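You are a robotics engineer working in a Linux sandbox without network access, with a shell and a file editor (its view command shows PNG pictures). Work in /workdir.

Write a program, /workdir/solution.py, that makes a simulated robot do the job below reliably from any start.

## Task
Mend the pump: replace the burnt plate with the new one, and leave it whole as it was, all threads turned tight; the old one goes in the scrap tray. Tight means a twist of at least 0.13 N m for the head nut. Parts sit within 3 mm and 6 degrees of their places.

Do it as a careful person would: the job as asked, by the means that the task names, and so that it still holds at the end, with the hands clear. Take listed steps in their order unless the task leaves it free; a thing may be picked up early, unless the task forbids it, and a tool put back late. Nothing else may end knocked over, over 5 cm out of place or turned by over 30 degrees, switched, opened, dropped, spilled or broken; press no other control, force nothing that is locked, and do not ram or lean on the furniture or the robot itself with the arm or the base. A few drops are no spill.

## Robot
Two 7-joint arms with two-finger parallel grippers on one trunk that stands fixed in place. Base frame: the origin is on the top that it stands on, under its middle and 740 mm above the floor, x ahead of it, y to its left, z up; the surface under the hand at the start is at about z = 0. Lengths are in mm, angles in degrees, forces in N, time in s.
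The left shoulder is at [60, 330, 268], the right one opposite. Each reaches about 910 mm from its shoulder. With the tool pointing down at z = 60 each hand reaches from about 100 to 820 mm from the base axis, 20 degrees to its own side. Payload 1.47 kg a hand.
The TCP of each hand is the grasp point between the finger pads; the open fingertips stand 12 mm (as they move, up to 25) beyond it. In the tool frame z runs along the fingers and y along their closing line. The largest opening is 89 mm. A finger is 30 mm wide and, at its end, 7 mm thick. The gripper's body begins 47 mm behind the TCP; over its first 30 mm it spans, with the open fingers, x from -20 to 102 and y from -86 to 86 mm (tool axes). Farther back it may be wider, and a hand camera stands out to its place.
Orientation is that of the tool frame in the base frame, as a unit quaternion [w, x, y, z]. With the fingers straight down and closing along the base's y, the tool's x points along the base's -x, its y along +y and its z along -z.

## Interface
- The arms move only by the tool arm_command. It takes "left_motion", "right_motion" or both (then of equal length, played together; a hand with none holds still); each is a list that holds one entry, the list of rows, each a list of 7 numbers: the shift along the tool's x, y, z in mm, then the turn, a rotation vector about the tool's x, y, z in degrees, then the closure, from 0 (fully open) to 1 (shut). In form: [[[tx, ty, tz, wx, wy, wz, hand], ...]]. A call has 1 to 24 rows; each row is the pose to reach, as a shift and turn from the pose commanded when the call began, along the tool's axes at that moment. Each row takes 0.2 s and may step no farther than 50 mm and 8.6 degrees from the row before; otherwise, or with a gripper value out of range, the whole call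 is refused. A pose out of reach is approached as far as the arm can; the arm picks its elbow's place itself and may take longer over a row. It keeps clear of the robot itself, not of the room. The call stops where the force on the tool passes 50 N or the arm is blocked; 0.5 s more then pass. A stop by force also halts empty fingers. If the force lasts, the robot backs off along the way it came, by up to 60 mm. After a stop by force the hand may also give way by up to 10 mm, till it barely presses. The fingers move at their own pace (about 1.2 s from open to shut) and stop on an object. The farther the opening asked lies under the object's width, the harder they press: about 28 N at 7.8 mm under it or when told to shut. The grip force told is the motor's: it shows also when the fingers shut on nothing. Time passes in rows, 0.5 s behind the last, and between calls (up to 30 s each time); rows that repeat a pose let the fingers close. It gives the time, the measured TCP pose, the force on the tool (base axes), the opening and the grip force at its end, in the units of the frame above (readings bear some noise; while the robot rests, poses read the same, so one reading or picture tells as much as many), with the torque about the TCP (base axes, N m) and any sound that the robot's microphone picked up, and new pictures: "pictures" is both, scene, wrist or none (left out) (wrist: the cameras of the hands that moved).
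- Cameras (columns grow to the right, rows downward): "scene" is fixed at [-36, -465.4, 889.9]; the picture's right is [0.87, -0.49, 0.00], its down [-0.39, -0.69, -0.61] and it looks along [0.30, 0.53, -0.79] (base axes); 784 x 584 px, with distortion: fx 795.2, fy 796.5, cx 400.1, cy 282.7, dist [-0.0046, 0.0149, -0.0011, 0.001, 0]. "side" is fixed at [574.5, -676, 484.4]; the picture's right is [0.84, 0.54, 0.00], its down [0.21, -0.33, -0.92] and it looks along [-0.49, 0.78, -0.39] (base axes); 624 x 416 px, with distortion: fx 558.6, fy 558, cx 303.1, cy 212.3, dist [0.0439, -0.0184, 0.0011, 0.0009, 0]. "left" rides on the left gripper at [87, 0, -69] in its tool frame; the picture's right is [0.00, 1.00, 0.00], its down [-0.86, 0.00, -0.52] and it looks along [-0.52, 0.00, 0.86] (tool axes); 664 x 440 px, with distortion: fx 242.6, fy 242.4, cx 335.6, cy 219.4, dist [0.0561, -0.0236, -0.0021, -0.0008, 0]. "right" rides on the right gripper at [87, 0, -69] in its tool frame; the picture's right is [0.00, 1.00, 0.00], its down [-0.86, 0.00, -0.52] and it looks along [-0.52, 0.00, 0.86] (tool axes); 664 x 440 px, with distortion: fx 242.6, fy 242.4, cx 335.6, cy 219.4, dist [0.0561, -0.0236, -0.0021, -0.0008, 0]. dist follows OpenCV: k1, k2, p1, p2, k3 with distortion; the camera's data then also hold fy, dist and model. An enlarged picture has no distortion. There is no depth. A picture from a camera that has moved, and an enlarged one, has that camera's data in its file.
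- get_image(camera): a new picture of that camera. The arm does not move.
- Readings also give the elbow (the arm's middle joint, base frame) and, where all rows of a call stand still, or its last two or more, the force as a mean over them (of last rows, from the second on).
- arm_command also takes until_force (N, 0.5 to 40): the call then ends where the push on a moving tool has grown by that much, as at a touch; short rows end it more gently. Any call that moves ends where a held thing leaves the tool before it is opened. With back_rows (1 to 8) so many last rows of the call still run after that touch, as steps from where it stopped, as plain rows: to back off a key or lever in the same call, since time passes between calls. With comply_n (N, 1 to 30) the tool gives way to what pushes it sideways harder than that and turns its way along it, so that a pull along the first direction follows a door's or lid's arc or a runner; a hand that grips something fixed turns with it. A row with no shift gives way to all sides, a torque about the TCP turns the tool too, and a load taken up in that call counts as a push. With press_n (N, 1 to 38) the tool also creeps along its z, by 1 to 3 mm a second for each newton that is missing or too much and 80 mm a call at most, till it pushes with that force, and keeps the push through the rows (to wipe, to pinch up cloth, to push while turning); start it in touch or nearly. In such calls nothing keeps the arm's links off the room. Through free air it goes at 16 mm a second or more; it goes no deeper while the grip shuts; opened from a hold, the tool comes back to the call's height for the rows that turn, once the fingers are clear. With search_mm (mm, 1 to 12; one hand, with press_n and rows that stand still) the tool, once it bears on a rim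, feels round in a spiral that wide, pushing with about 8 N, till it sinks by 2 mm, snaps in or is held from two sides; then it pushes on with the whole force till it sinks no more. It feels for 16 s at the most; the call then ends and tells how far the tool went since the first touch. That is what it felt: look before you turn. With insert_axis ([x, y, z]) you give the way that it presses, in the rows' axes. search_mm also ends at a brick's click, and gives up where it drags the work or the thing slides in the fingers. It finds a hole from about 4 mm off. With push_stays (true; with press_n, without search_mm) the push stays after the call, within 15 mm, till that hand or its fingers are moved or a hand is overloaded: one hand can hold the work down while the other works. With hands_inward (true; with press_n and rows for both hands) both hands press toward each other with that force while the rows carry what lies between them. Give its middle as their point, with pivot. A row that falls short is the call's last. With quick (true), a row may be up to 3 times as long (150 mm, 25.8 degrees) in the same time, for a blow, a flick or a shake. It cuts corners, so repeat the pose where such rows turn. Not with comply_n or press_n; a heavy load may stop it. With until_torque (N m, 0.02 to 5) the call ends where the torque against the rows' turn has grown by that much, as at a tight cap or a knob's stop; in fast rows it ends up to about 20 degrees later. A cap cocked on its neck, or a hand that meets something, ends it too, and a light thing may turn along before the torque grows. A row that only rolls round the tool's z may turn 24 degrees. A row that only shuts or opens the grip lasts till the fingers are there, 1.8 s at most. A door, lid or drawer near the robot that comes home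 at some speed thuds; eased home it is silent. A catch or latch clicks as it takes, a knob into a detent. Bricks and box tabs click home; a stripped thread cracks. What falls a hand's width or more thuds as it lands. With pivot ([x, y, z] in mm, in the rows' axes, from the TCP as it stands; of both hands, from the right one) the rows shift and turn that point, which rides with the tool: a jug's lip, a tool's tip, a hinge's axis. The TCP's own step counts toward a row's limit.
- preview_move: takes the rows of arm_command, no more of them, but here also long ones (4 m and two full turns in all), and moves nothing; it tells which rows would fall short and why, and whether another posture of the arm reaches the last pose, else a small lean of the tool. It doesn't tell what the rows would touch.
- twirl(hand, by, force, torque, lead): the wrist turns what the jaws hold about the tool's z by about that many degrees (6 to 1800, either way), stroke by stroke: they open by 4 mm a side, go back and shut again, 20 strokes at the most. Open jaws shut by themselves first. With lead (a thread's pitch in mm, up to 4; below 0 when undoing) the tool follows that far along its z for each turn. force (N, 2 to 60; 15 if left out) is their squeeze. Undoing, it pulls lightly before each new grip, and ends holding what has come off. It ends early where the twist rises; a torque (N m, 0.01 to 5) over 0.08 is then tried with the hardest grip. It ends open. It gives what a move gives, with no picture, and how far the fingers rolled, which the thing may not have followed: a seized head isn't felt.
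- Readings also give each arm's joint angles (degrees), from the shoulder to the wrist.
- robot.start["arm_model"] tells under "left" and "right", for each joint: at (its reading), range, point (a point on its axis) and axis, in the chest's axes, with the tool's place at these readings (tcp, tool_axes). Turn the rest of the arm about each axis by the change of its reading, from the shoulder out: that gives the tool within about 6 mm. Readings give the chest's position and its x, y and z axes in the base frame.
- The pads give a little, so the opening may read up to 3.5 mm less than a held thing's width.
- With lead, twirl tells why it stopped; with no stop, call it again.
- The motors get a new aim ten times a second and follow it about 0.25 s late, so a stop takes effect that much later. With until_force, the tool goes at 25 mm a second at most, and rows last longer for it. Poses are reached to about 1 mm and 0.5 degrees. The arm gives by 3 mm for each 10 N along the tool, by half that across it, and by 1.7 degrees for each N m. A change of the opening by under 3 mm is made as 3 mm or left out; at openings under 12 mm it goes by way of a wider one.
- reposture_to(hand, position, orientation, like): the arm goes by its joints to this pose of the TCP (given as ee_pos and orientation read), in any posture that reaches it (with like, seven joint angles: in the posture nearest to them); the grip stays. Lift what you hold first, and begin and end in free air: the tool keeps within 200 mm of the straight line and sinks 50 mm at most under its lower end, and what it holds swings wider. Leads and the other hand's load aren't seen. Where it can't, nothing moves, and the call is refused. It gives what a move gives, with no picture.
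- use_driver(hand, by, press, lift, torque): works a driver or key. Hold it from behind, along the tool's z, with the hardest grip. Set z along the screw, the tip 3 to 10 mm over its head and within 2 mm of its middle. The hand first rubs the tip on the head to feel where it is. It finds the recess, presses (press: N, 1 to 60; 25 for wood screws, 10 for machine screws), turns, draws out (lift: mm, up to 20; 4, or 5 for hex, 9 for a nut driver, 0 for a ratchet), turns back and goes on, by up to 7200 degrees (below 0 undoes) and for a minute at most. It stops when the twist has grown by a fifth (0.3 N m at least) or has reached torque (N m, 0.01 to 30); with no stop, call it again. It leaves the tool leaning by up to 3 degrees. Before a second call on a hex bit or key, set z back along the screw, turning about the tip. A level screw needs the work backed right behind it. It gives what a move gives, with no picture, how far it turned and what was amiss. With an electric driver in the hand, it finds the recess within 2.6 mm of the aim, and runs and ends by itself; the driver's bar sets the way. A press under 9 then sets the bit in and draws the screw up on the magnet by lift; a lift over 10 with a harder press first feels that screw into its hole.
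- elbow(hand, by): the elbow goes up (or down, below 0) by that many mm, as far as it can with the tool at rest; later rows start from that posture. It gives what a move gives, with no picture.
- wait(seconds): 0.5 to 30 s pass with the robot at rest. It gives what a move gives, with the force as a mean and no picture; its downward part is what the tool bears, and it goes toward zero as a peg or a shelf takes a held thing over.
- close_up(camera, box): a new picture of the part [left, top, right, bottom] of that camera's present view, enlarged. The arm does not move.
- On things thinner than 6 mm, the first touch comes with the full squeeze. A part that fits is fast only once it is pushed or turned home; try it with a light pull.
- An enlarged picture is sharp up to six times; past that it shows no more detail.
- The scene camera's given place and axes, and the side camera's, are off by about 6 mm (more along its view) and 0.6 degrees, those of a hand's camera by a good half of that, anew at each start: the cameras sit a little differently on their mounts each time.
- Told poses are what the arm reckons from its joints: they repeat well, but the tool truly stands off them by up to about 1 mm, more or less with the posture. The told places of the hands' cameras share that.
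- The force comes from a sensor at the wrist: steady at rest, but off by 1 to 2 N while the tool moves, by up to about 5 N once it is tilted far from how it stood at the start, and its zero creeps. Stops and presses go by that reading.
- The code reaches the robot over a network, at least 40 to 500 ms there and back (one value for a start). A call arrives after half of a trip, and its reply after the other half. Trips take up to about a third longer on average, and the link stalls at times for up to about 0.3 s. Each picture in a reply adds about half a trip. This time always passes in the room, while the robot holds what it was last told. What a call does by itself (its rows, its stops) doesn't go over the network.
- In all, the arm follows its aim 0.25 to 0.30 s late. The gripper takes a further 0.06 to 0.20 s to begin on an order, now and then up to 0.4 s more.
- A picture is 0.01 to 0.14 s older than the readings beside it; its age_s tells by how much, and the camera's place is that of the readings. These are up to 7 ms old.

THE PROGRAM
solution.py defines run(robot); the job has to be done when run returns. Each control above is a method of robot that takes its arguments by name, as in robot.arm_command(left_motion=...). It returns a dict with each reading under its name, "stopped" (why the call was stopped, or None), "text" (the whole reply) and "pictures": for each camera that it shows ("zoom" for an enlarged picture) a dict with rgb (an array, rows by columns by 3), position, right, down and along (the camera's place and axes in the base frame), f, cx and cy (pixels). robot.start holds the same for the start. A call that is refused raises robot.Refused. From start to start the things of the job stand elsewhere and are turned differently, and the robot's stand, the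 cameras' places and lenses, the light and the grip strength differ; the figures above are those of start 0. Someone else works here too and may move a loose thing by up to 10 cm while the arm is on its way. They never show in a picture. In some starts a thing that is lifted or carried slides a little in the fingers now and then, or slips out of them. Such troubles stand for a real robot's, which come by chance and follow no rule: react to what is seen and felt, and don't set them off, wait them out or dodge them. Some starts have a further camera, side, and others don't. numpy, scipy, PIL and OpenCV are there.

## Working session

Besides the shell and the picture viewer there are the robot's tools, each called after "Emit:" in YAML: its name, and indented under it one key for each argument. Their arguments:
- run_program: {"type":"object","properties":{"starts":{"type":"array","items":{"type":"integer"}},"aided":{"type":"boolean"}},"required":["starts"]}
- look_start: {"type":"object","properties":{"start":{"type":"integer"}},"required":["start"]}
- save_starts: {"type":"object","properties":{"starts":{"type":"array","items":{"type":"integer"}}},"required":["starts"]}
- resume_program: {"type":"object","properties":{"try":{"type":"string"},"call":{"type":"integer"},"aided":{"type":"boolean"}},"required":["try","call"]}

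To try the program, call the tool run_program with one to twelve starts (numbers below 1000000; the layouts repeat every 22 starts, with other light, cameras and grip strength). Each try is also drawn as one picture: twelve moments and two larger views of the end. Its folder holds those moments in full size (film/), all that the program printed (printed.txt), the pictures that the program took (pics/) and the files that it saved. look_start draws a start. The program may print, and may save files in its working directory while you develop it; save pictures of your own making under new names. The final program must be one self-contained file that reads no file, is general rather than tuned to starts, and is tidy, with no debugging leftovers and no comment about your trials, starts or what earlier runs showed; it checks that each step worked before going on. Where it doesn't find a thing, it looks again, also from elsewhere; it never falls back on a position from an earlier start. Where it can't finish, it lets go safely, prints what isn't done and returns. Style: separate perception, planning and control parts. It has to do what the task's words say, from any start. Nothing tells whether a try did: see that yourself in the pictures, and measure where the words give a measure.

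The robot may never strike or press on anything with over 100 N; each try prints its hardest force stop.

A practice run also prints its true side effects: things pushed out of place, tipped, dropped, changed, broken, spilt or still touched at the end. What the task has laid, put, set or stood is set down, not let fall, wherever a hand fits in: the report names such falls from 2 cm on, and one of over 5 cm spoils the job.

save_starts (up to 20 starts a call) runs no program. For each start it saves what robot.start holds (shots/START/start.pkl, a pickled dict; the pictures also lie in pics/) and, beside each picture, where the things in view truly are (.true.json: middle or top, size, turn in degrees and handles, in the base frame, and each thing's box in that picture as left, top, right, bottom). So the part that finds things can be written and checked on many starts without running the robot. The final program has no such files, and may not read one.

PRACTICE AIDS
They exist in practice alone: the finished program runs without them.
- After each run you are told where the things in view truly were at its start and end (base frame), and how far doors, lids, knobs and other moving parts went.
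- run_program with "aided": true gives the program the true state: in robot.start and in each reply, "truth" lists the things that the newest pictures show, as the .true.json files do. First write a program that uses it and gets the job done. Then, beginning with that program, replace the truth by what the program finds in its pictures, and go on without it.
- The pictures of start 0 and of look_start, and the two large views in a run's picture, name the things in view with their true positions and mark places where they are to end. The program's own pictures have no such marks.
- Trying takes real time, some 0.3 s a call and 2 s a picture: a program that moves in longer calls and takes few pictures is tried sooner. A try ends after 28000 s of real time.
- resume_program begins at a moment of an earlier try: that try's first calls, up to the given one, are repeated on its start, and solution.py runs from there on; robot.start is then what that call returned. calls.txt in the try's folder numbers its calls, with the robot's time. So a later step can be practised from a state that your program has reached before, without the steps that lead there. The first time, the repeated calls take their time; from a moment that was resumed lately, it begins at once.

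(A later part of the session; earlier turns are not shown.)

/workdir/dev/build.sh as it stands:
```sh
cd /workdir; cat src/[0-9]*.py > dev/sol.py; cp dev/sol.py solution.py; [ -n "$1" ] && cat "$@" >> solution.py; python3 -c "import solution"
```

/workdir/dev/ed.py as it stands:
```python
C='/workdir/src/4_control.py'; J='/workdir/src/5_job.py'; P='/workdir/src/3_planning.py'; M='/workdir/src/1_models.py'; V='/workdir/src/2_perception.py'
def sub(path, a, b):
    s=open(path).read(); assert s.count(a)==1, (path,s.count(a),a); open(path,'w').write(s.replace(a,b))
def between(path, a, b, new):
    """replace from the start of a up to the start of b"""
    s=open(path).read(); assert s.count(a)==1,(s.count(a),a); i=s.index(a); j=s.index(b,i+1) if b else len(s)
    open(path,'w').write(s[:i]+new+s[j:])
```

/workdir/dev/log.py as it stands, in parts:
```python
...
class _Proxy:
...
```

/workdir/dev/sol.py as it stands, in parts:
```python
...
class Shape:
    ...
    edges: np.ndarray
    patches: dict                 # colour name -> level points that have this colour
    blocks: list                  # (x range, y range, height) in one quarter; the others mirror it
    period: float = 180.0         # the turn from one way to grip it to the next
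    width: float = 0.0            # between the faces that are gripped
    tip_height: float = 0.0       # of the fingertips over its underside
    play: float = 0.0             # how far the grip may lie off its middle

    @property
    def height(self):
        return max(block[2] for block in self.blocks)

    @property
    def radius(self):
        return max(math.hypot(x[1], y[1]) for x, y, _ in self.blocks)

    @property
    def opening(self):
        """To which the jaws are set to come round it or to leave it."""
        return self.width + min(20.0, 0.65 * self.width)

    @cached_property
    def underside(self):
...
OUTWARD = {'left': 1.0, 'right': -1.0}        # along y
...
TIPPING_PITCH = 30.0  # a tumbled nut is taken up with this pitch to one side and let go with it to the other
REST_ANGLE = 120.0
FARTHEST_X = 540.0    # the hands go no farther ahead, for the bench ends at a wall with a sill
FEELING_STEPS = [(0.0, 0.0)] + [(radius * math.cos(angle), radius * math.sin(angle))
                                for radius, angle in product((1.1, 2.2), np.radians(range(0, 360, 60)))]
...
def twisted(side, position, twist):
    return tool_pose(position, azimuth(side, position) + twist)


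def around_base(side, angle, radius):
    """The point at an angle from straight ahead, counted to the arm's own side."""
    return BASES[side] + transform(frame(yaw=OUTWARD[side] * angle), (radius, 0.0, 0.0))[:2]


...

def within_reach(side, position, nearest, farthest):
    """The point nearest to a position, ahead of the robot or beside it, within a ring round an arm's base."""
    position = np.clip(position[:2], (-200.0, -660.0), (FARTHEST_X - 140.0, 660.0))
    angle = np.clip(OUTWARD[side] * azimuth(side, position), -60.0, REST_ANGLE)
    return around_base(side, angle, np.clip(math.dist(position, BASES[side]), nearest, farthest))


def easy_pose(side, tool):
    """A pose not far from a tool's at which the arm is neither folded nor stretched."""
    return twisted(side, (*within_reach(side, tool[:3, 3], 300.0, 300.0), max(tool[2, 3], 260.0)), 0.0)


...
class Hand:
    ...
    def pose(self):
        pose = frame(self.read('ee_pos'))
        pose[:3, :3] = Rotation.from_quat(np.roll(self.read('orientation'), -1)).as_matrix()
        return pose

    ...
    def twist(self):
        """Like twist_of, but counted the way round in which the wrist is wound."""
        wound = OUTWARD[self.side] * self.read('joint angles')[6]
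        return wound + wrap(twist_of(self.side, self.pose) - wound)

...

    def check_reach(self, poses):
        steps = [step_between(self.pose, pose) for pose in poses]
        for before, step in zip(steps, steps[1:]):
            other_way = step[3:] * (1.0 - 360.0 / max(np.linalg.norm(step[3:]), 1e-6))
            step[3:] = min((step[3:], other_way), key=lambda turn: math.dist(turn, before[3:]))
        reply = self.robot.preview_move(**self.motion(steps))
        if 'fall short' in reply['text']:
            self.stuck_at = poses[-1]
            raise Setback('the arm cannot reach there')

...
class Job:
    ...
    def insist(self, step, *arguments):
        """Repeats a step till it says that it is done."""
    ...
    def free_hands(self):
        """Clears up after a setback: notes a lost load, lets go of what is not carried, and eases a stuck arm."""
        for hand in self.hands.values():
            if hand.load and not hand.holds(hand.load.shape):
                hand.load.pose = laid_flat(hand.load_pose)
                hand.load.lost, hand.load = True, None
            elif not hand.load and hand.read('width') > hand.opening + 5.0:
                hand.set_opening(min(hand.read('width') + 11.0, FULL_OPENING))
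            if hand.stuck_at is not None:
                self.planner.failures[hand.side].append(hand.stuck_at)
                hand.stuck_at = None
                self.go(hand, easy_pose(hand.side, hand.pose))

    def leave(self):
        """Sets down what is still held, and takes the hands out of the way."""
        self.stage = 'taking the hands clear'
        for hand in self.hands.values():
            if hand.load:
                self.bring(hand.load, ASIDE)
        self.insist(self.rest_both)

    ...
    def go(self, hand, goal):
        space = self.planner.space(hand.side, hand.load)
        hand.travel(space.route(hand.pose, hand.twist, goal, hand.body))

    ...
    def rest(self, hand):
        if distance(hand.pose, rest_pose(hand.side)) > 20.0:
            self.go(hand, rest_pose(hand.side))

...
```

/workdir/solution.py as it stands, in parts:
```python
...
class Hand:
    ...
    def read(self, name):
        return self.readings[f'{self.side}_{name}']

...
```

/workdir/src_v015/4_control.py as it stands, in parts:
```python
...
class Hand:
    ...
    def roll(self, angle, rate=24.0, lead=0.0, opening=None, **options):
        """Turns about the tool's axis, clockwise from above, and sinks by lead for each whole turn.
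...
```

```bash
cd /workdir; python3 - <<'EOF'
import glob,re,numpy as np
allJ={'r':[], 'l':[]}; n=0
for f in sorted(glob.glob('runs/0[23]*/log.txt')):
    rows=[(m.group(2),eval(m.group(3)),m.group(1)) for m in re.finditer(r'^(\d+) \w+ ([rl]) .* J (\[[-\d,]+\])', open(f,errors='ignore').read(), re.M)]
    if not rows or f<'runs/025': continue
    n+=1
    odd=[r for r in rows if abs(r[1][4])>90]
    if odd: print(f[5:-8], len(odd), 'of', len(rows), odd[0], odd[-1])
    else:
        for s,J,_ in rows: allJ[s].append(J)
print(n)
for s in allJ: print(s, np.percentile(allJ[s],[0,1,50,99,100],axis=0).astype(int).tolist())
EOF
grep -a "hd -120\|hd 120" runs/031_start88/log.txt | grep -a "elb" | grep -a "4[12][0-9]\.[0-9]\] hd" | sed -e 's/ F \[.* w / w /' | head -4; grep -a "^1[0-9][0-9] \|^2[01][0-9] " runs/033_start128/log.txt | grep -a -m3 -B2 "J \[[-0-9]*,[-0-9]*,[-0-9]*,[-0-9]*,-1[0-9][0-9]" | sed -e 's/ F \[.* w / w /' | cut -c1-170; grep -al reposture runs/*/solution.py | head -3
```

```text
025_start23 6 of 536 ('r', [-92, 11, 54, 151, -105, 22, 126], '428') ('r', [15, 14, -65, 152, 105, 26, -124], '655')
025_start28 4 of 486 ('r', [77, 10, -74, 155, 95, 28, -128], '192') ('r', [68, 19, -17, 135, 92, 18, -113], '591')
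025_start29 7 of 541 ('r', [83, 4, -43, 154, 122, 12, -134], '174') ('r', [-19, 0, -18, 156, -131, 9, 143], '363')
025_start40 2 of 348 ('r', [98, 18, -60, 146, 94, 34, -124], '335') ('r', [98, 18, -60, 146, 94, 34, -124], '336')
029_start24 3 of 205 ('r', [-22, 5, -8, 151, 98, 15, -126], '201') ('r', [-22, 7, -9, 150, 103, 16, -130], '203')
030_start76 2 of 703 ('r', [50, 11, -3, 145, 101, 14, -126], '121') ('r', [50, 10, -3, 145, 101, 14, -126], '122')
033_start123 2 of 276 ('r', [-47, 6, 35, 153, -110, 16, 130], '364') ('r', [-47, 6, 35, 153, -110, 16, 130], '365')
033_start124 2 of 226 ('r', [21, 10, 26, 147, -114, 13, 127], '177') ('r', [21, 10, 26, 147, -114, 13, 127], '178')
033_start128 85 of 236 ('r', [56, 32, -39, 121, -166, -64, 157], '199') ('r', [-50, 4, -76, 83, -175, -95, 175], '293')
64
r [[-175, -99, -114, 78, -82, -34, -160], [-109, -75, -34, 94, -33, 22, -123], [21, -45, 5, 160, 1, 68, -6], [80, 55, 144, 175, 40, 100, 108], [130, 93, 174, 181, 89, 146, 143]]
l [[-114, -75, -48, 79, -33, 30, -62], [-102, -63, -40, 97, -25, 63, -61], [0, -23, -10, 108, -5, 95, 5], [63, -4, 48, 169, 28, 113, 44], [65, 45, 52, 178, 32, 119, 70]]
15 elb l t28 0   p [-129.7, 658.8, 420.2] hd 120.1 w 88.7 J [-86,-19,-26,102,-8,95,8] ez 561 
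197 elb r t364 0   p [394.9, -273.8, 85.6] hd 21.6 w 19.6 J [3,-9,-19,169,-74,-16,39] ez 565 
198 preview every row is in reach
199 arm r t369 14 [-78.4 -74.3 -45.6  -0.1 -59.8  -8.8   0.9]  p [284.3, -238.2, 85.8] hd 30.0 w 19.6 J [56,32,-39,121,-166,-64,157] ez 496 
200 elb r t370 0   p [283.9, -238.3, 85.9] hd 30.0 w 19.6 J [49,29,-29,121,-170,-63,162] ez 501 
201 preview every row is in reach
202 arm r t371 1 [-0.5 -0.5  0.3 -0.  -0.4 -0.   0.9]  p [282.5, -238.4, 85.9] hd 29.8 w 19.6 J [49,30,-30,121,-170,-64,163] ez 501 
runs/009_start10/solution.py
runs/009_start18/solution.py
runs/009_start21/solution.py
```

```bash
cd /workdir; python3 - <<'EOF'
import glob,re,numpy as np,math
a=[];b=[]
for f in glob.glob('runs/03*/log.txt')+glob.glob('runs/02[5-9]*/log.txt'):
    for m in re.finditer(r'^\d+ \w+ ([rl]) .* p (\[[^]]*\]) hd (\S+) .* J (\[[-\d,]+\])', open(f,errors='ignore').read(), re.M):
        o=1 if m[1]=='l' else -1; p=eval(m[2]); J=eval(m[4]); tw=float(m[3])-math.degrees(math.atan2(p[1]-330*o,p[0]-60)); w=lambda x:(x+180)%360-180
        a.append(abs(w(tw-o*J[6]))); b.append(abs(w(tw-o*(J[6]+J[4]))))
print(len(a), np.percentile(a,[50,99,99.9,100]), np.percentile(b,[50,99,99.9,100]))
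EOF
cd dev; cat > e_.py <<'EOF'
from ed import *
sub(C, "        wound = OUTWARD[self.side] * self.read('joint angles')[6]\n", "        angles = self.read('joint angles')\n        wound = OUTWARD[self.side] * (angles[4] + angles[6])\n")
sub(C, '''    @property
    def load_pose(self):''', '''    @property
    def wrist_is_flipped(self):
        """Whether the wrist has gone over into its mirror posture, in which it soon meets its limits."""
        return abs(self.read('joint angles')[4]) > 135.0

    @property
    def load_pose(self):''')
sub(C, '''    def check_reach(self, poses):''', '''    def reposture(self, goal, joint_angles):
        """Swings by the joints to a pose, in the posture that is nearest to the given one."""
        orientation = np.roll(Rotation.from_matrix(goal[:3, :3]).as_quat(), 1)
        self.readings = self.robot.reposture_to(hand=self.side, position=goal[:3, 3].tolist(),
                                                orientation=orientation.tolist(), like=list(joint_angles))
        self.stuck_at = None

    def check_reach(self, poses):''')
sub(P, '''def within_reach(side,''', '''def swing_pose(side):
    """Where an arm has room to change its posture: high up, and facing along the top."""
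    return twisted(side, (*around_base(side, -45.0, 300.0), 360.0), 0.0)


def within_reach(side,''')
sub(P, "REST_ANGLE = 120.0\n", "REST_ANGLE = 120.0\nUSUAL_POSTURE = (45.0, -25.0, 0.0, 120.0, 0.0, 85.0, 0.0)     # an arm's joint angles at its swing pose\n")
sub(J, '''            if hand.stuck_at is not None:
                self.planner.failures[hand.side].append(hand.stuck_at)
                hand.stuck_at = None
                self.go(hand, easy_pose(hand.side, hand.pose))
''', '''            if hand.wrist_is_flipped:
                self.unflip_wrist(hand)
            if hand.stuck_at is not None:
                self.planner.failures[hand.side].append(hand.stuck_at)
                hand.stuck_at = None
                self.go(hand, easy_pose(hand.side, hand.pose))

    def unflip_wrist(self, hand):
        """Goes toward the swing pose as far as a flipped wrist allows; from up there the joints do the rest."""
        goal = swing_pose(hand.side)
        try:
            self.go(hand, goal)
        except Setback:
            if hand.pose[2, 3] < goal[2, 3] - 100.0:
                raise
        hand.reposture(goal, USUAL_POSTURE)
''')
EOF
python3 e_.py; cat > e28.py <<'EOF'


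def run(robot):
    global _LOG
    _LOG = open('log.txt', 'w')
    r = _Proxy(robot); job = Job(r); h = job.hands['right']; h.opening = min(h.read('width'), 10.0)
    print('before', h.pose[:3, 3], h.read('joint angles'), h.read('width'), h.twist)
    job.insist(lambda: True)
    print('after', h.pose[:3, 3], h.read('joint angles'), h.read('width'), h.readings['text'][-300:])
    job.leave(); print(h.pose[:3, 3], h.read('joint angles'))
EOF
cd ..; sh dev/build.sh dev/log.py dev/e28.py; awk 'length>118 {print FILENAME": "FNR": "length}' src/*.py; grep -an "" runs/033_start128/calls.txt | awk '$2>369.0 && $2<372 || $2>407 && $2<409 || $2>538' | cut -c1-40 | head
```

```text
32287 [ 10.39895037  55.50488834 168.20629841 174.86465155] [ 1.94513652 11.19084959 21.2798726  62.36980198]
206:206 369.9 s elbow
207:207 370.1 s preview_move
208:208 370.9 s arm_command
233:233 407.8 s wait
234:234 407.9 s get_image
235:235 408.2 s get_image
307:307 539.0 s arm_command
```

```bash
cd /workdir && ls && ls runs | tail -20 && cat dev/e28.py && cat dev/build.sh
```

```text
__pycache__
dev
pics
runs
shots
solution.py
solution_v032.py
src
src_v015
src_v019
src_v024
src_v027
src_v030
src_v031
start0
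tools
view
031_start97
031_start98
031_start99
032_start111
032_start113
032_start114
032_start117
032_start120
032_start123
032_start124
032_start126
032_start127
032_start128
032_start130
032_start131
033_start123
033_start124
033_start126
033_start127
033_start128


def run(robot):
    global _LOG
    _LOG = open('log.txt', 'w')
    r = _Proxy(robot); job = Job(r); h = job.hands['right']; h.opening = min(h.read('width'), 10.0)
    print('before', h.pose[:3, 3], h.read('joint angles'), h.read('width'), h.twist)
    job.insist(lambda: True)
    print('after', h.pose[:3, 3], h.read('joint angles'), h.read('width'), h.readings['text'][-300:])
    job.leave(); print(h.pose[:3, 3], h.read('joint angles'))
cd /workdir; cat src/[0-9]*.py > dev/sol.py; cp dev/sol.py solution.py; [ -n "$1" ] && cat "$@" >> solution.py; python3 -c "import solution"
```

```bash
cd /workdir && diff -ru src_v031 src | head -400
```

```text
diff -ru src_v031/1_models.py src/1_models.py
--- src_v031/1_models.py	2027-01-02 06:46:15.970040195 +0000
+++ src/1_models.py	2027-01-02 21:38:41.575226789 +0000
@@ -248,6 +248,7 @@
     seat: np.ndarray = None       # where it belongs on the pump
     fitted: bool = False          # whether it sits there now
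     lost: bool = False            # whether it has left that place and has not been seen since
+    searches: int = 0             # how often it has been looked for
 
 
 BASES = {'left': np.array([60.0, 330.0]), 'right': np.array([60.0, -330.0])}
diff -ru src_v031/2_perception.py src/2_perception.py
--- src_v031/2_perception.py	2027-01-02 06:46:15.970080365 +0000
+++ src/2_perception.py	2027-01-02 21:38:41.569094604 +0000
@@ -13,13 +13,13 @@
     hue, saturation, value = cv2.split(cv2.cvtColor(np.float32(rgb) / 255, cv2.COLOR_RGB2HSV))
     hue = wrap(hue)
     if colour == 'red':
-        return (hue > -25) & (hue < 12) & (saturation > 0.35)
+        return (hue > -25) & (hue < 14) & (saturation > 0.35)
     if colour == 'orange':
-        return (hue > 5) & (hue < 27) & (saturation > 0.5)
+        return (hue > 5) & (hue < 29) & (saturation > 0.5)
     if colour == 'bore':
-        return ((hue > 0) & (hue < 60) & (saturation > 0.5)) | (value < 0.2)
+        return ((hue > 0) & (hue < 70) & (saturation > 0.5)) | (value < 0.2)
     if colour == 'brass':
-        return (hue > 22) & (hue < 66) & (saturation > 0.2)
+        return (hue > 20) & (hue < 95) & (saturation > 0.17)
     if colour == 'blue':
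         return (hue > -165) & (hue < -110) & (saturation > 0.2)
     if colour == 'grey':
diff -ru src_v031/3_planning.py src/3_planning.py
--- src_v031/3_planning.py	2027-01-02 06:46:15.970094325 +0000
+++ src/3_planning.py	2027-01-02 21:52:38.956083240 +0000
@@ -13,6 +13,7 @@
 MOST_TWIST = 150.0
 TIPPING_PITCH = 30.0  # a tumbled nut is taken up with this pitch to one side and let go with it to the other
 REST_ANGLE = 120.0
+USUAL_POSTURE = (45.0, -25.0, 0.0, 120.0, 0.0, 85.0, 0.0)     # an arm's joint angles at its swing pose
 FARTHEST_X = 540.0    # the hands go no farther ahead, for the bench ends at a wall with a sill
 FEELING_STEPS = [(0.0, 0.0)] + [(radius * math.cos(angle), radius * math.sin(angle))
                                 for radius, angle in product((1.1, 2.2), np.radians(range(0, 360, 60)))]
@@ -54,6 +55,11 @@
     return twisted(side, (*around_base(side, REST_ANGLE, 380.0), 420.0), 0.0)
 
 
+def swing_pose(side):
+    """Where an arm has room to change its posture: high up, and facing along the top."""
+    return twisted(side, (*around_base(side, -45.0, 300.0), 360.0), 0.0)
+
+
 def within_reach(side, position, nearest, farthest):
     """The point nearest to a position, ahead of the robot or beside it, within a ring round an arm's base."""
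     position = np.clip(position[:2], (-200.0, -660.0), (FARTHEST_X - 140.0, 660.0))
@@ -66,11 +72,14 @@
     return twisted(side, (*within_reach(side, tool[:3, 3], 300.0, 300.0), max(tool[2, 3], 260.0)), 0.0)
 
 
-def lookouts(side, pose, loaded):
-    """Places on the top round a pose, each with the tool's pose for a look at it; a load is kept out of the view."""
+def lookouts(side, pose, loaded, number):
+    """Places on the top round a pose, each with the tool's pose for a look at it; a load is kept out of the view.
+
+    The search's number decides from which side the first look is taken.
+    """
     for shift in sorted(product((0, -160, 170), (0, 200, -200, 420, -420)), key=np.linalg.norm):
         place = np.r_[pose[:2, 3] + shift, 0.0]
-        for twist in (0.0,) if any(shift) else (0.0, 90.0, -90.0):
+        for twist in (0.0,) if any(shift) else np.roll((0.0, 90.0, -90.0), number):
             lookout = twisted(side, (*within_reach(side, place, 260.0, 520.0), 330.0), twist)
             yield place, lookout @ frame((-90.0 * loaded, 0.0, 0.0))
 
diff -ru src_v031/4_control.py src/4_control.py
--- src_v031/4_control.py	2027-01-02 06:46:15.970108955 +0000
+++ src/4_control.py	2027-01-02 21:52:38.954940089 +0000
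@@ -40,10 +40,16 @@
     @property
     def twist(self):
         """Like twist_of, but counted the way round in which the wrist is wound."""
-        wound = OUTWARD[self.side] * self.read('joint angles')[6]
+        angles = self.read('joint angles')
+        wound = OUTWARD[self.side] * (angles[4] + angles[6])
         return wound + wrap(twist_of(self.side, self.pose) - wound)
 
     @property
+    def wrist_is_flipped(self):
+        """Whether the wrist has gone over into its mirror posture, in which it soon meets its limits."""
+        return abs(self.read('joint angles')[4]) > 135.0
+
+    @property
     def load_pose(self):
         return self.pose @ np.linalg.inv(self.grip)
 
@@ -111,6 +117,13 @@
     def raise_elbow(self):
         self.readings = self.robot.elbow(hand=self.side, by=300)
 
+    def reposture(self, goal, joint_angles):
+        """Swings by the joints to a pose, in the posture that is nearest to the given one."""
+        orientation = np.roll(Rotation.from_matrix(goal[:3, :3]).as_quat(), 1)
+        self.readings = self.robot.reposture_to(hand=self.side, position=goal[:3, 3].tolist(),
+                                                orientation=orientation.tolist(), like=list(joint_angles))
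+        self.stuck_at = None
+
     def check_reach(self, poses):
         steps = [step_between(self.pose, pose) for pose in poses]
         for before, step in zip(steps, steps[1:]):
diff -ru src_v031/5_job.py src/5_job.py
--- src_v031/5_job.py	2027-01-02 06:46:15.970118985 +0000
+++ src/5_job.py	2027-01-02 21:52:38.956691090 +0000
@@ -57,11 +57,23 @@
                 hand.load.lost, hand.load = True, None
             elif not hand.load and hand.read('width') > hand.opening + 5.0:
                 hand.set_opening(min(hand.read('width') + 11.0, FULL_OPENING))
+            if hand.wrist_is_flipped:
+                self.unflip_wrist(hand)
             if hand.stuck_at is not None:
                 self.planner.failures[hand.side].append(hand.stuck_at)
                 hand.stuck_at = None
                 self.go(hand, easy_pose(hand.side, hand.pose))
 
+    def unflip_wrist(self, hand):
+        """Goes toward the swing pose as far as a flipped wrist allows; from up there the joints do the rest."""
+        goal = swing_pose(hand.side)
+        try:
+            self.go(hand, goal)
+        except Setback:
+            if hand.pose[2, 3] < goal[2, 3] - 100.0:
+                raise
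+        hand.reposture(goal, USUAL_POSTURE)
+
     def leave(self):
         """Sets down what is still held, and takes the hands out of the way."""
         self.stage = 'taking the hands clear'
@@ -181,7 +193,7 @@
             hand.opening = FULL_OPENING
         if thing.seat is not None and thing.shape not in TUMBLED_NUTS and distance(thing.pose, thing.seat) < 60.0:
             self.seek_on_studs(hand, thing)
-        for place, lookout in lookouts(hand.side, thing.pose, hand.load is not None):
+        for place, lookout in lookouts(hand.side, thing.pose, hand.load is not None, thing.searches):
             if thing.lost:
                 self.go(hand, lookout)
                 view = hand.close_up(place + lattice((-170, 170), (-170, 170), (0, 0), 170.0))
@@ -189,6 +201,7 @@
                     self.seek_nut(hand, thing, view)
                 else:
                     self.seek_large(hand, thing, view, place)
+        thing.searches += 1
         if thing.lost:
             raise Setback(f'the {thing.name} is not to be found')
 
@@ -210,16 +223,25 @@
             part.pose = seat if part.fitted else upright(pose)
 
     def seek_nut(self, hand, nut, view):
-        """Looks closely at the specks of brass in a view till one proves to be a nut, and sees how that lies."""
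+        """Looks closely at the specks of brass in a view, takes the one most like a nut and sees how that lies."""
         known = [transform(other.pose, (0.0, 0.0, 8.0)) for other in self.nuts if other is not nut]
         leads = [self.planner.resting_places(nut, view, pixel) for pixel in brass_specks(view, known)]
+        matches = []
         for places in [places for places in leads if places][:4]:
             close_view = hand.close_up(surroundings(NUT, places[0], 22.0))
-            score, shape, pose = max((match_nut(close_view, place) for place in places),
-                                     key=lambda match: match[0] + 0.04 * (match[2][2, 3] > 1.0))
-            if score > NUT_LIKENESS:
-                nut.shape, nut.pose, nut.lost = shape, pose, False
-                return
+            matches += [match for match in (match_nut(close_view, place) for place in places)
+                        if match[0] > NUT_LIKENESS]
+        if matches:
+            _, nut.shape, nut.pose = max(matches, key=lambda match: match[0] + 0.04 * (match[2][2, 3] > 1.0))
+            nut.lost = False
+
+    def lies_otherwise(self, hand, nut):
+        """Tells whether a loose nut is at its place in another attitude than was thought, and notes that one."""
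+        score, shape, pose = match_nut(hand.close_up(surroundings(NUT, nut.pose, 22.0)), nut.pose)
+        if score < NUT_LIKENESS or shape is nut.shape:
+            return False
+        nut.shape, nut.pose = shape, pose
+        return True
 
     def seek_large(self, hand, thing, view, place):
         shape = thing.shape
@@ -237,7 +259,8 @@
         """Looks at a thing and brings its pose up to date; tells whether it was where it was thought."""
         pose = self.sight(hand, thing.shape, thing.pose)
         if pose is None:
-            self.find_again(hand, thing)
+            if thing.fitted or thing.shape not in NUT_SHAPES or not self.lies_otherwise(hand, thing):
+                self.find_again(hand, thing)
             return False
         in_place, thing.pose, thing.lost = distance(pose, thing.pose) < 6.0, pose, False
         return in_place
```

Emit:
resume_program:
  try: "033_start128"
  call: 233
  aided: true

```text
start 128: the program ran to its end; ended at 432 s after 9 calls; force stops 0; side effects: none; picture: runs/034_start128/film.png
truly, at the start (base frame, mm): new plate middle [113.0, -213.0, 5.0], turned -176.0 degrees; finned cylinder head middle [200.0, -70.0, 106.0], turned -90.0 degrees; red air shroud middle [200.0, -70.0, 133.0], turned -90.0 degrees; head nut middle [167.0, -23.0, 133.0], turned -90.0 degrees; head nut middle [233.0, -23.0, 133.0], turned -90.0 degrees; head nut middle [167.0, -117.0, 133.0], turned -90.0 degrees; head nut middle [233.0, -117.0, 133.0], turned -90.0 degrees; burnt plate middle [200.0, -70.0, 85.0], turned -90.0 degrees; scrap top [258.0, 245.0, 4.0], turned -116.0 degrees; pump leaflet middle [571.0, -38.0, 133.0], turned -89.0 degrees; scrap tray middle [258.0, 245.0, 11.0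], turned -116.0 degrees
truly, at the end (base frame, mm): new plate middle [113.0, -213.0, 5.0], turned -176.0 degrees; finned cylinder head middle [200.0, -70.0, 106.0], turned -90.0 degrees; red air shroud middle [200.0, -70.0, 133.0], turned -90.0 degrees; head nut middle [244.0, -250.0, 9.0], turned -121.0 degrees; head nut middle [233.0, -23.0, 133.0], turned -90.0 degrees; head nut middle [167.0, -117.0, 133.0], turned -90.0 degrees; head nut middle [233.0, -117.0, 133.0], turned -90.0 degrees; burnt plate middle [200.0, -70.0, 85.0], turned -90.0 degrees; scrap top [258.0, 245.0, 4.0], turned -116.0 degrees
before [ 271.6 -241.9  124.5] [100.0, 24.5, -93.7, 138.9, -151.4, -57.4, 157.9] 8.8 -15.470218786037293
after [ 272.5 -118.   360.1] [43.5, -34.1, 1.0, 125.8, 0.6, 88.2, -0.9] 8.8 t_force: [-0.1, -0.1, 0.3]
right_torque: [0.02, -0.02, 0.02]
right_width: 8.8
right_gripper_force: 0.0
right_joint angles: [43.5, -34.1, 1.0, 125.8, 0.6, 88.2, -0.9]
right_elbow: [-27.9, -412.1, 539.9]
chest position: [0.0, -0.1, 268.0]
chest axes: [[1.0, 0.0, 0.0], [0.0, 1.0, 0.0], [0.0, 0.0, 1.0]]
[-130.4 -659.   419.4] [-97.4, -17.2, -17.9, 101.9, -5.1, 94.6, 5.1]
```

Emit:
resume_program:
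  try: "033_start128"
  call: 206
  aided: true

```text
start 128: the program ran to its end; ended at 392 s after 9 calls; force stops 0; side effects: none; picture: runs/035_start128/film.png
truly, at the start (base frame, mm): new plate middle [113.0, -213.0, 5.0], turned -176.0 degrees; finned cylinder head middle [200.0, -70.0, 106.0], turned -90.0 degrees; red air shroud middle [200.0, -70.0, 133.0], turned -90.0 degrees; head nut middle [167.0, -23.0, 133.0], turned -90.0 degrees; head nut middle [233.0, -23.0, 133.0], turned -90.0 degrees; head nut middle [167.0, -117.0, 133.0], turned -90.0 degrees; head nut middle [233.0, -117.0, 133.0], turned -90.0 degrees; burnt plate middle [200.0, -70.0, 85.0], turned -90.0 degrees; scrap top [258.0, 245.0, 4.0], turned -116.0 degrees; pump leaflet middle [571.0, -38.0, 133.0], turned -89.0 degrees; scrap tray middle [258.0, 245.0, 11.0], turned -116.0 degrees
truly, at the end (base frame, mm): new plate middle [113.0, -213.0, 5.0], turned -176.0 degrees; finned cylinder head middle [200.0, -70.0, 106.0], turned -90.0 degrees; red air shroud middle [200.0, -70.0, 133.0], turned -90.0 degrees; head nut middle [241.0, -259.0, 8.0], turned -112.0 degrees; head nut middle [233.0, -23.0, 133.0], turned -90.0 degrees; head nut middle [167.0, -117.0, 133.0], turned -90.0 degrees; head nut middle [233.0, -117.0, 133.0], turned -90.0 degrees; burnt plate middle [200.0, -70.0, 85.0], turned -90.0 degrees; scrap top [258.0, 245.0, 4.0], turned -116.0 degrees
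before [ 283.7 -238.2   85.9] [48.9, 29.2, -29.4, 120.7, -170.5, -63.3, 162.5] 19.6 7.661583074686291
after [ 272.6 -117.8  360.3] [43.5, -33.9, 1.0, 125.8, 0.6, 88.3, -0.7] 30.8 ght_force: [-0.2, 0.0, 0.2]
right_torque: [0.0, -0.02, 0.0]
right_width: 30.8
right_gripper_force: 0.1
right_joint angles: [43.5, -33.9, 1.0, 125.8, 0.6, 88.3, -0.7]
right_elbow: [-27.9, -411.9, 539.9]
chest position: [0.0, -0.1, 268.0]
chest axes: [[1.0, 0.0, 0.0], [0.0, 1.0, 0.0], [0.0, 0.0, 1.0]]
[-129.2 -658.8  420.1] [-93.5, -17.8, -20.8, 101.9, -6.0, 94.7, 6.2]
```

Emit:
resume_program:
  try: "033_start128"
  call: 307
  aided: true

```text
start 128: the program ran to its end; ended at 564 s after 9 calls; force stops 0; side effects: none; picture: runs/036_start128/film.png
truly, at the start (base frame, mm): new plate middle [113.0, -213.0, 5.0], turned -176.0 degrees; finned cylinder head middle [200.0, -70.0, 106.0], turned -90.0 degrees; red air shroud middle [200.0, -70.0, 133.0], turned -90.0 degrees; head nut middle [167.0, -23.0, 133.0], turned -90.0 degrees; head nut middle [233.0, -23.0, 133.0], turned -90.0 degrees; head nut middle [167.0, -117.0, 133.0], turned -90.0 degrees; head nut middle [233.0, -117.0, 133.0], turned -90.0 degrees; burnt plate middle [200.0, -70.0, 85.0], turned -90.0 degrees; scrap top [258.0, 245.0, 4.0], turned -116.0 degrees; pump leaflet middle [571.0, -38.0, 133.0], turned -89.0 degrees; scrap tray middle [258.0, 245.0, 11.0], turned -116.0 degrees
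truly, at the end (base frame, mm): new plate middle [113.0, -213.0, 5.0], turned -176.0 degrees; finned cylinder head middle [200.0, -70.0, 106.0], turned -90.0 degrees; red air shroud middle [200.0, -70.0, 133.0], turned -90.0 degrees; head nut middle [244.0, -250.0, 9.0], turned -121.0 degrees; head nut middle [233.0, -23.0, 133.0], turned -90.0 degrees; head nut middle [167.0, -117.0, 133.0], turned -90.0 degrees; head nut middle [233.0, -117.0, 133.0], turned -90.0 degrees; burnt plate middle [200.0, -70.0, 85.0], turned -90.0 degrees; scrap top [258.0, 245.0, 4.0], turned -116.0 degrees
before [ -98.2 -609.8  423.1] [-49.6, 4.5, -75.6, 82.9, -175.3, -94.8, 175.2] 88.7 -0.41781962375529247
after [ 272.3 -117.7  359.8] [44.1, -34.1, 0.6, 125.9, 0.3, 88.2, -0.2] 88.7 ght_force: [0.1, -0.1, 0.3]
right_torque: [0.02, 0.02, 0.0]
right_width: 88.7
right_gripper_force: 0.1
right_joint angles: [44.1, -34.1, 0.6, 125.9, 0.3, 88.2, -0.2]
right_elbow: [-27.1, -413.0, 540.0]
chest position: [0.0, -0.1, 268.0]
chest axes: [[1.0, 0.0, 0.0], [0.0, 1.0, 0.0], [0.0, 0.0, 1.0]]
[-130.9 -658.2  420.5] [-95.1, -17.9, -19.6, 102.2, -5.9, 94.4, 5.8]
```

```bash
cd /workdir && sh dev/build.sh && wc -l solution.py && cat src/5_job.py | head -420
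```

```text
1964 solution.py


# ======================================================================================================
# The job
# ======================================================================================================

TRIES = 20
NUT_RISE = 9.5                # from a nut's seat to where its thread catches
SNUG, TIGHT, FULL_TORQUE = 0.1, 0.16, 0.2     # N m
ASIDE, TO_TRAY, TO_SEAT = 'aside', 'to the scrap tray', 'to its seat'


def surroundings(shape, pose, margin):
    """The corners of a box round the edges by which a thing is known."""
    (x, y), z = np.abs(shape.edges[:, :2]).max(0) + margin, shape.edges[:, 2]
    return transform(pose, lattice((-x, x), (-y, y), (z.min(), z.max()), 1000.0))


class Job:
    def __init__(self, robot):
        self.hands = {side: Hand(robot, side) for side in BASES}
        self.planner = Planner()
        self.views = {side: [] for side in BASES}
        self.stage = 'finding the things'

    # --- The steps in their order ---------------------------------------------------------------------

    def mend(self):
        self.insist(self.survey)
        self.insist(self.measure_pump)
        self.stage = 'getting the new plate within reach'
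        self.insist(self.lies_well, self.new_plate, self.planner.seat_site(self.new_plate))
        for part in [*self.nuts, self.shroud, self.head]:
            self.bring(part, ASIDE)
        self.bring(self.burnt_plate, TO_TRAY)
        for part in [self.new_plate, self.head, self.shroud, *self.nuts]:
            self.bring(part, TO_SEAT)
        self.stage = 'looking the work over'
        self.insist(self.inspect)

    def insist(self, step, *arguments):
        """Repeats a step till it says that it is done."""
        for _ in range(TRIES):
            try:
                self.free_hands()
                if step(*arguments):
                    return
            except Setback as setback:
                print(f'While {self.stage}: {setback}.')
        raise Setback('it did not work after several tries')

    def free_hands(self):
        """Clears up after a setback: notes a lost load, lets go of what is not carried, and eases a stuck arm."""
        for hand in self.hands.values():
            if hand.load and not hand.holds(hand.load.shape):
                hand.load.pose = laid_flat(hand.load_pose)
                hand.load.lost, hand.load = True, None
            elif not hand.load and hand.read('width') > hand.opening + 5.0:
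                hand.set_opening(min(hand.read('width') + 11.0, FULL_OPENING))
            if hand.wrist_is_flipped:
                self.unflip_wrist(hand)
            if hand.stuck_at is not None:
                self.planner.failures[hand.side].append(hand.stuck_at)
                hand.stuck_at = None
                self.go(hand, easy_pose(hand.side, hand.pose))

    def unflip_wrist(self, hand):
        """Goes toward the swing pose as far as a flipped wrist allows; from up there the joints do the rest."""
        goal = swing_pose(hand.side)
        try:
            self.go(hand, goal)
        except Setback:
            if hand.pose[2, 3] < goal[2, 3] - 100.0:
                raise
        hand.reposture(goal, USUAL_POSTURE)

    def leave(self):
        """Sets down what is still held, and takes the hands out of the way."""
        self.stage = 'taking the hands clear'
        for hand in self.hands.values():
            if hand.load:
                self.bring(hand.load, ASIDE)
        self.insist(self.rest_both)

    # --- Moving about ---------------------------------------------------------------------------------

    def go(self, hand, goal):
        space = self.planner.space(hand.side, hand.load)
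        hand.travel(space.route(hand.pose, hand.twist, goal, hand.body))

    def go_over(self, hand, part, shape, pose, grip):
        """Takes the hand to its place over a grip, provided that the arm can go on down to that grip."""
        space = self.planner.space(hand.side, part)
        route = space.route(hand.pose, hand.twist, space.hover(shape, pose, grip), hand.body)
        hand.check_reach(route[::-4][::-1] + [pose @ grip])
        hand.travel(route)

    def rest(self, hand):
        if distance(hand.pose, rest_pose(hand.side)) > 20.0:
            self.go(hand, rest_pose(hand.side))

    def rest_both(self):
        for hand in self.hands.values():
            self.rest(hand)
        return True

    def call_up(self, side=None):
        """The hand of a side, or the main one, with the other hand out of its way."""
        side = side or self.planner.main_side
        self.rest(self.hands[other_side(side)])
        return self.hands[side]

    def fail_at(self, hand, tool, reason):
        self.planner.failures[hand.side].append(tool)
        raise Setback(reason)

    # --- Looking --------------------------------------------------------------------------------------

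    def survey(self):
        """Looks over the top with each hand, from other places each time, and finds pump, plate and tray."""
        x, heading = [(350.0, 0.0), (280.0, 30.0), (420.0, -30.0)][len(self.views['right']) // 3 % 3]
        for hand in self.hands.values():
            for y in (100.0, 330.0, 560.0):
                self.go(hand, tool_pose((x, OUTWARD[hand.side] * y, 400.0), OUTWARD[hand.side] * heading))
                self.views[hand.side].append(hand.look())
            self.rest(hand)
        views, things = [view for side in BASES for view in self.views[side][-3:]], []
        for name, shape in (('pump', PUMP), ('new plate', NEW_PLATE), ('scrap tray', TRAY)):
            pose = find_on_top([view.past(things[0]) for view in views] if things else views, shape)
            if pose is None:
                raise Setback(f'the {name} is not to be seen')
            things.append(Thing(name, shape, pose))
        self.pump, self.new_plate, self.tray = self.planner.things = things
        self.pump.fitted, self.planner.pump = True, self.pump
        self.planner.choose_main_side()
        return True

    def look_down_on_pump(self, hand, twist, height):
        """Takes the hand over the pump and returns a close view of its top."""
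        self.go(hand, twisted(hand.side, (*self.pump.pose[:2, 3], height), twist) @ frame((-15.0, 0.0, 0.0)))
        return hand.close_up(surroundings(PUMP, self.pump.pose, 22.0))

    def measure_pump(self):
        """Sees the pump from three sides, which sets the camera right, too, and maps the room round it."""
        hand = self.call_up()
        self.map_clutter()
        views, sightings = [], []
        for twist in (-100.0, 0.0, 100.0):
            views.append(self.look_down_on_pump(hand, twist, 235.0))
            sightings.append(find_resting(views[-1], PUMP, self.pump.pose, 21.0))
            self.views[hand.side].append(hand.look())
            if sightings[-1] is None:
                self.survey()
                raise Setback('the pump is not where it seemed to be')
        self.pump.pose, hand.calibrated = calibrate(views, sightings), True
        self.map_clutter()

        def fitted(name, shape, position):
            seat = self.pump.pose @ frame(position)
            return Thing(name, shape, seat, seat, True)

        self.nuts = [fitted(f'{rank} nut', NUT, (*stud, NUT_SEAT))
                     for rank, stud in zip(('first', 'second', 'third', 'fourth'), STUDS)]
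        self.shroud = fitted('shroud', SHROUD, (0.0, 0.0, SHROUD_SEAT))
        self.head = fitted('cylinder head', HEAD, (0.0, 0.0, HEAD_SEAT))
        self.burnt_plate = fitted('burnt plate', BURNT_PLATE, (0.0, 0.0, PLATE_SEAT))
        self.new_plate.seat = self.burnt_plate.seat
        self.planner.things += [*self.nuts, self.shroud, self.head, self.burnt_plate]
        return True

    def map_clutter(self):
        self.planner.clutter = clutter_heights(self.views.values(), self.planner.things)

    def sight(self, hand, shape, expected):
        """The pose of a thing that should rest near the expected one, as seen from here; or None."""
        view = hand.close_up(surroundings(shape, expected, 22.0))
        if shape in TUMBLED_NUTS:
            score, seen_shape, pose = match_nut(view, expected)
            return pose if score > NUT_LIKENESS and seen_shape is shape else None
        if leans(expected):
            return find_perched(view, shape, expected)
        pose = find_resting(view, shape, expected, 0.0 if hand.calibrated else 21.0)
        if pose is not None and not hand.calibrated:
            calibrate_depth(view, pose, expected[2, 3])
            pose, hand.calibrated = find_resting(view, shape, expected, 0.0), True
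        return None if pose is None else settle(view, shape, pose, expected[2, 3])

    def find_again(self, hand, thing):
        """Looks for a thing that is not where it was: on the studs, if it was near them, and then all round."""
        print(f'Looking for the {thing.name}.')
        thing.fitted, thing.lost = False, True
        if hand.load is None:
            hand.opening = FULL_OPENING
        if thing.seat is not None and thing.shape not in TUMBLED_NUTS and distance(thing.pose, thing.seat) < 60.0:
            self.seek_on_studs(hand, thing)
        for place, lookout in lookouts(hand.side, thing.pose, hand.load is not None, thing.searches):
            if thing.lost:
                self.go(hand, lookout)
                view = hand.close_up(place + lattice((-170, 170), (-170, 170), (0, 0), 170.0))
                if thing.shape in NUT_SHAPES:
                    self.seek_nut(hand, thing, view)
                else:
                    self.seek_large(hand, thing, view, place)
        thing.searches += 1
        if thing.lost:
            raise Setback(f'the {thing.name} is not to be found')

    def seek_on_studs(self, hand, part):
        """Looks whether a lost part is on its seat, or anywhere from there up to the tops of the studs."""
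        shape, room = part.shape, STUD_TOP - part.seat[2, 3]
        seat = part.seat @ frame(yaw=180 * round((yaw_of(part.pose) - yaw_of(part.seat)) / 180))
        self.go(hand, twisted(hand.side, (*seat[:2, 3], 220.0), 0.0))
        view = hand.close_up(surroundings(shape, raised(seat, room / 2), 30.0))
        pose = find_resting(view, shape, raised(seat, room / 2), room / 2 + 2.0, LIKENESS * (shape is not NUT))
        if pose is None:
            return
        on_axis = min((settle(view, shape, pose, height) for height in np.arange(seat[2, 3], STUD_TOP, 0.5)),
                      key=lambda guess: distance(guess, seat))
        if shape is NUT and distance(on_axis, seat) < 2.5:
            part.pose, part.fitted, part.lost = on_axis, True, False
        elif shape is not NUT and pose[2, 3] > seat[2, 3] - 3.0:
            part.fitted, part.lost = pose[2, 3] < seat[2, 3] + 3.0, False
            part.pose = seat if part.fitted else upright(pose)

    def seek_nut(self, hand, nut, view):
        """Looks closely at the specks of brass in a view, takes the one most like a nut and sees how that lies."""
        known = [transform(other.pose, (0.0, 0.0, 8.0)) for other in self.nuts if other is not nut]
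        leads = [self.planner.resting_places(nut, view, pixel) for pixel in brass_specks(view, known)]
        matches = []
        for places in [places for places in leads if places][:4]:
            close_view = hand.close_up(surroundings(NUT, places[0], 22.0))
            matches += [match for match in (match_nut(close_view, place) for place in places)
                        if match[0] > NUT_LIKENESS]
        if matches:
            _, nut.shape, nut.pose = max(matches, key=lambda match: match[0] + 0.04 * (match[2][2, 3] > 1.0))
            nut.lost = False

    def lies_otherwise(self, hand, nut):
        """Tells whether a loose nut is at its place in another attitude than was thought, and notes that one."""
        score, shape, pose = match_nut(hand.close_up(surroundings(NUT, nut.pose, 22.0)), nut.pose)
        if score < NUT_LIKENESS or shape is nut.shape:
            return False
        nut.shape, nut.pose = shape, pose
        return True

    def seek_large(self, hand, thing, view, place):
        shape = thing.shape
        rough, score = search([view], shape, frame(place, yaw_of(thing.pose)), (170, 170), turns(shape, 90, 5), 2.0)
        if score > LIKENESS:
            pose = None
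            if hand.calibrated:
                pose = find_perched(hand.close_up(surroundings(shape, rough, 30.0)), shape, rough)
            if pose is None:
                pose = self.sight(hand, shape, raised(rough, self.planner.level_under(thing, rough)))
            if pose is not None:
                thing.pose, thing.lost = pose, False

    def confirm(self, hand, thing):
        """Looks at a thing and brings its pose up to date; tells whether it was where it was thought."""
        pose = self.sight(hand, thing.shape, thing.pose)
        if pose is None:
            if thing.fitted or thing.shape not in NUT_SHAPES or not self.lies_otherwise(hand, thing):
                self.find_again(hand, thing)
            return False
        in_place, thing.pose, thing.lost = distance(pose, thing.pose) < 6.0, pose, False
        return in_place

    def check_grip(self, hand):
        """Sees how the load sits in the jaws now; tells whether that could be made out."""
        hand.check_load()
        shape = hand.load.shape
        if shape in TUMBLED_NUTS:
            return True
        view = hand.close_up(surroundings(shape, hand.load_pose, 10.0))
        view.covered = None
        pose = find_held(view, shape, hand.load_pose)
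        if pose is not None:
            hand.grip = np.linalg.solve(pose, hand.pose)
        return pose is not None

    def inspect(self):
        hand = self.call_up()
        if find_resting(self.look_down_on_pump(hand, 0.0, 235.0), PUMP, self.pump.pose, 0.0) is None:
            raise Setback('the pump does not look whole')
        return True

    # --- Carrying parts -------------------------------------------------------------------------------

    def bring(self, part, aim):
        self.stage = f'bringing the {part.name} {aim}'
        self.insist(self.carry, part, aim)

    def site(self, part, aim):
        if part.shape in TUMBLED_NUTS:
            return self.planner.tipping_site(part)
        if aim == ASIDE:
            return None
        return self.planner.seat_site(part) if aim == TO_SEAT else self.planner.tray_site(part, self.tray)

    def carry(self, part, aim):
        """Takes a part one stretch of its way; tells whether that was the last one."""
        hand = next((hand for hand in self.hands.values() if hand.load), None)
        if part.lost:
            self.find_again(self.call_up(), part)
        if hand is None and aim == ASIDE and part.pose[2, 3] < 1.0 and part.shape not in TUMBLED_NUTS:
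            return True
        if hand is None:
            hand = self.unscrew(part) if part.fitted and part.shape is NUT else self.take(part, self.site(part, aim))
        return hand is not None and self.put(hand, part, aim)

    def lies_well(self, part, goal):
        """Tells whether a part is best gripped where it lies. If it is not, drags it to a better place."""
        cost = self.planner.grasp(part, goal)[0]
        if cost > DRAG_COST:
            drag_cost, drag = self.planner.drag(part, goal)
            if drag_cost < cost:
                self.drag(part, *drag)
                return False
        return True

    def take(self, part, goal):
        """Takes a part up and returns the hand; returns None if it had to be sought or dragged first."""
        if not part.fitted and not self.lies_well(part, goal):
            return None
        choice = self.planner.grasp(part, goal)[1]
        if choice is None:
            raise Setback('no hand can get at it')
        hand, grip = self.call_up(choice[0]), choice[1]
        if not self.line_up(hand, part, part.shape, grip):
            return None
        above, tool = hand.pose, part.pose @ grip
        if not hand.ease_to(tool):
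            hand.follow([above])
            self.fail_at(hand, tool, 'the hand met something on its way down')
        hand.set_opening(part.shape.width - SQUEEZE)
        if not hand.holds(part.shape):
            hand.set_opening(part.shape.opening)
            hand.follow([above])
            self.fail_at(hand, tool, 'the jaws did not close on it')
        if part.shape is NUT:
            turn = frame(yaw=yaw_of(grip))
            part.pose, grip = part.pose @ turn, np.linalg.solve(turn, grip)
        self.lift(hand, part, grip)
        return hand

    def line_up(self, hand, part, shape, grip):
        """Brings the hand straight over a grip, unless a look from there shows that the part has been moved."""
        hand.opening = shape.opening
        self.go_over(hand, part, shape, part.pose, grip)
        if not self.confirm(hand, part):
            return False
        hand.line_up(part.pose @ grip)
        return True

    def lift(self, hand, part, grip):
        start = hand.pose
        height = self.planner.space(hand.side, part).hover(part.shape, part.pose, grip)[2, 3]
        above = raised(start, height - start[2, 3])
        if not hand.ease_to(above, 18.0) and hand.holds(part.shape):
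            hand.creep_to(start)
            hand.set_opening(part.shape.opening)
            hand.follow([above])
            self.fail_at(hand, start, 'it did not come up freely')
        hand.load, hand.grip, part.fitted = part, grip, False
        hand.raise_elbow()

    def drag(self, part, press, path):
        """Slides a part over the top with the fingertips pressed on it, and sees where it has got to."""
        hand = self.call_up()
        if not self.line_up(hand, part, for_pressing(part.shape), press):
            return
        above, tool = hand.pose, part.pose @ press
        if hand.ease_to(raised(tool, 5.0)):
            hand.creep_to(raised(tool, -4.0))
        if hand.pose[2, 3] > tool[2, 3] + 18.0:
            hand.follow([above])
            self.fail_at(hand, tool, 'the hand met something on its way down')
        start = hand.pose
        hand.play([step_between(start, frame(pose[:3, 3] - path[0][:3, 3]) @ start) for pose in path],
                  press_n=5.0 if part.shape in NUT_SHAPES else 10.0)
        part.pose = frame((*(hand.pose - start)[:2, 3], 0.0)) @ path[0]
        hand.play([step_between(hand.pose, raised(hand.pose, 20.0))])
        hand.rise_to(above)
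        if not self.confirm(hand, part) or distance(part.pose, path[0]) < 15.0:
            self.fail_at(hand, tool, 'it did not slide as planned')

    def put(self, hand, part, aim):
        """Brings a held part to its aim, or else sets it down for a better grip; tells which it was."""
        seen, goal = self.check_grip(hand), self.site(part, aim)
        pose = self.planner.placing(hand.side, part, hand.grip, goal) if seen and goal else None
        if pose is None:
            pose = self.planner.parking(hand.side, part, hand.grip, goal)
            if pose is None:
                raise Setback('there is no room to set it down')
            self.set_down(hand, part, pose, 0.0 if seen else 10.0 + 0.45 * part.shape.radius)
            return False
        if part.shape in TUMBLED_NUTS:
            self.tip_over(hand, part, pose)
            return False
        if aim == TO_TRAY:
            return self.put_in_tray(hand, part, pose)
        return self.screw_on(hand, part) if part.shape is NUT else self.fit(hand, part, pose)

    def hold_over(self, hand, part, pose):
        """Carries the load to straight over a pose and sees that it has not slid much on the way."""
        planned = pose @ hand.grip
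        self.go_over(hand, part, part.shape, pose, hand.grip)
        self.check_grip(hand)
        tool = pose @ hand.grip
        if np.abs(step_between(planned, tool)).max() > 5.0:
            raise Setback('it has slid in the fingers')
        hand.line_up(tool)
        return hand.pose

    def lower_and_release(self, hand, part, pose, above, sag=0.0):
        """Lowers the load till it rests at the pose's height, and lets go.

        It may hang askew and so be lower than known, by sag; then it is pressed level in the jaws.
        """
        tool, force = pose @ hand.grip, 4.0 + sag / 4
```

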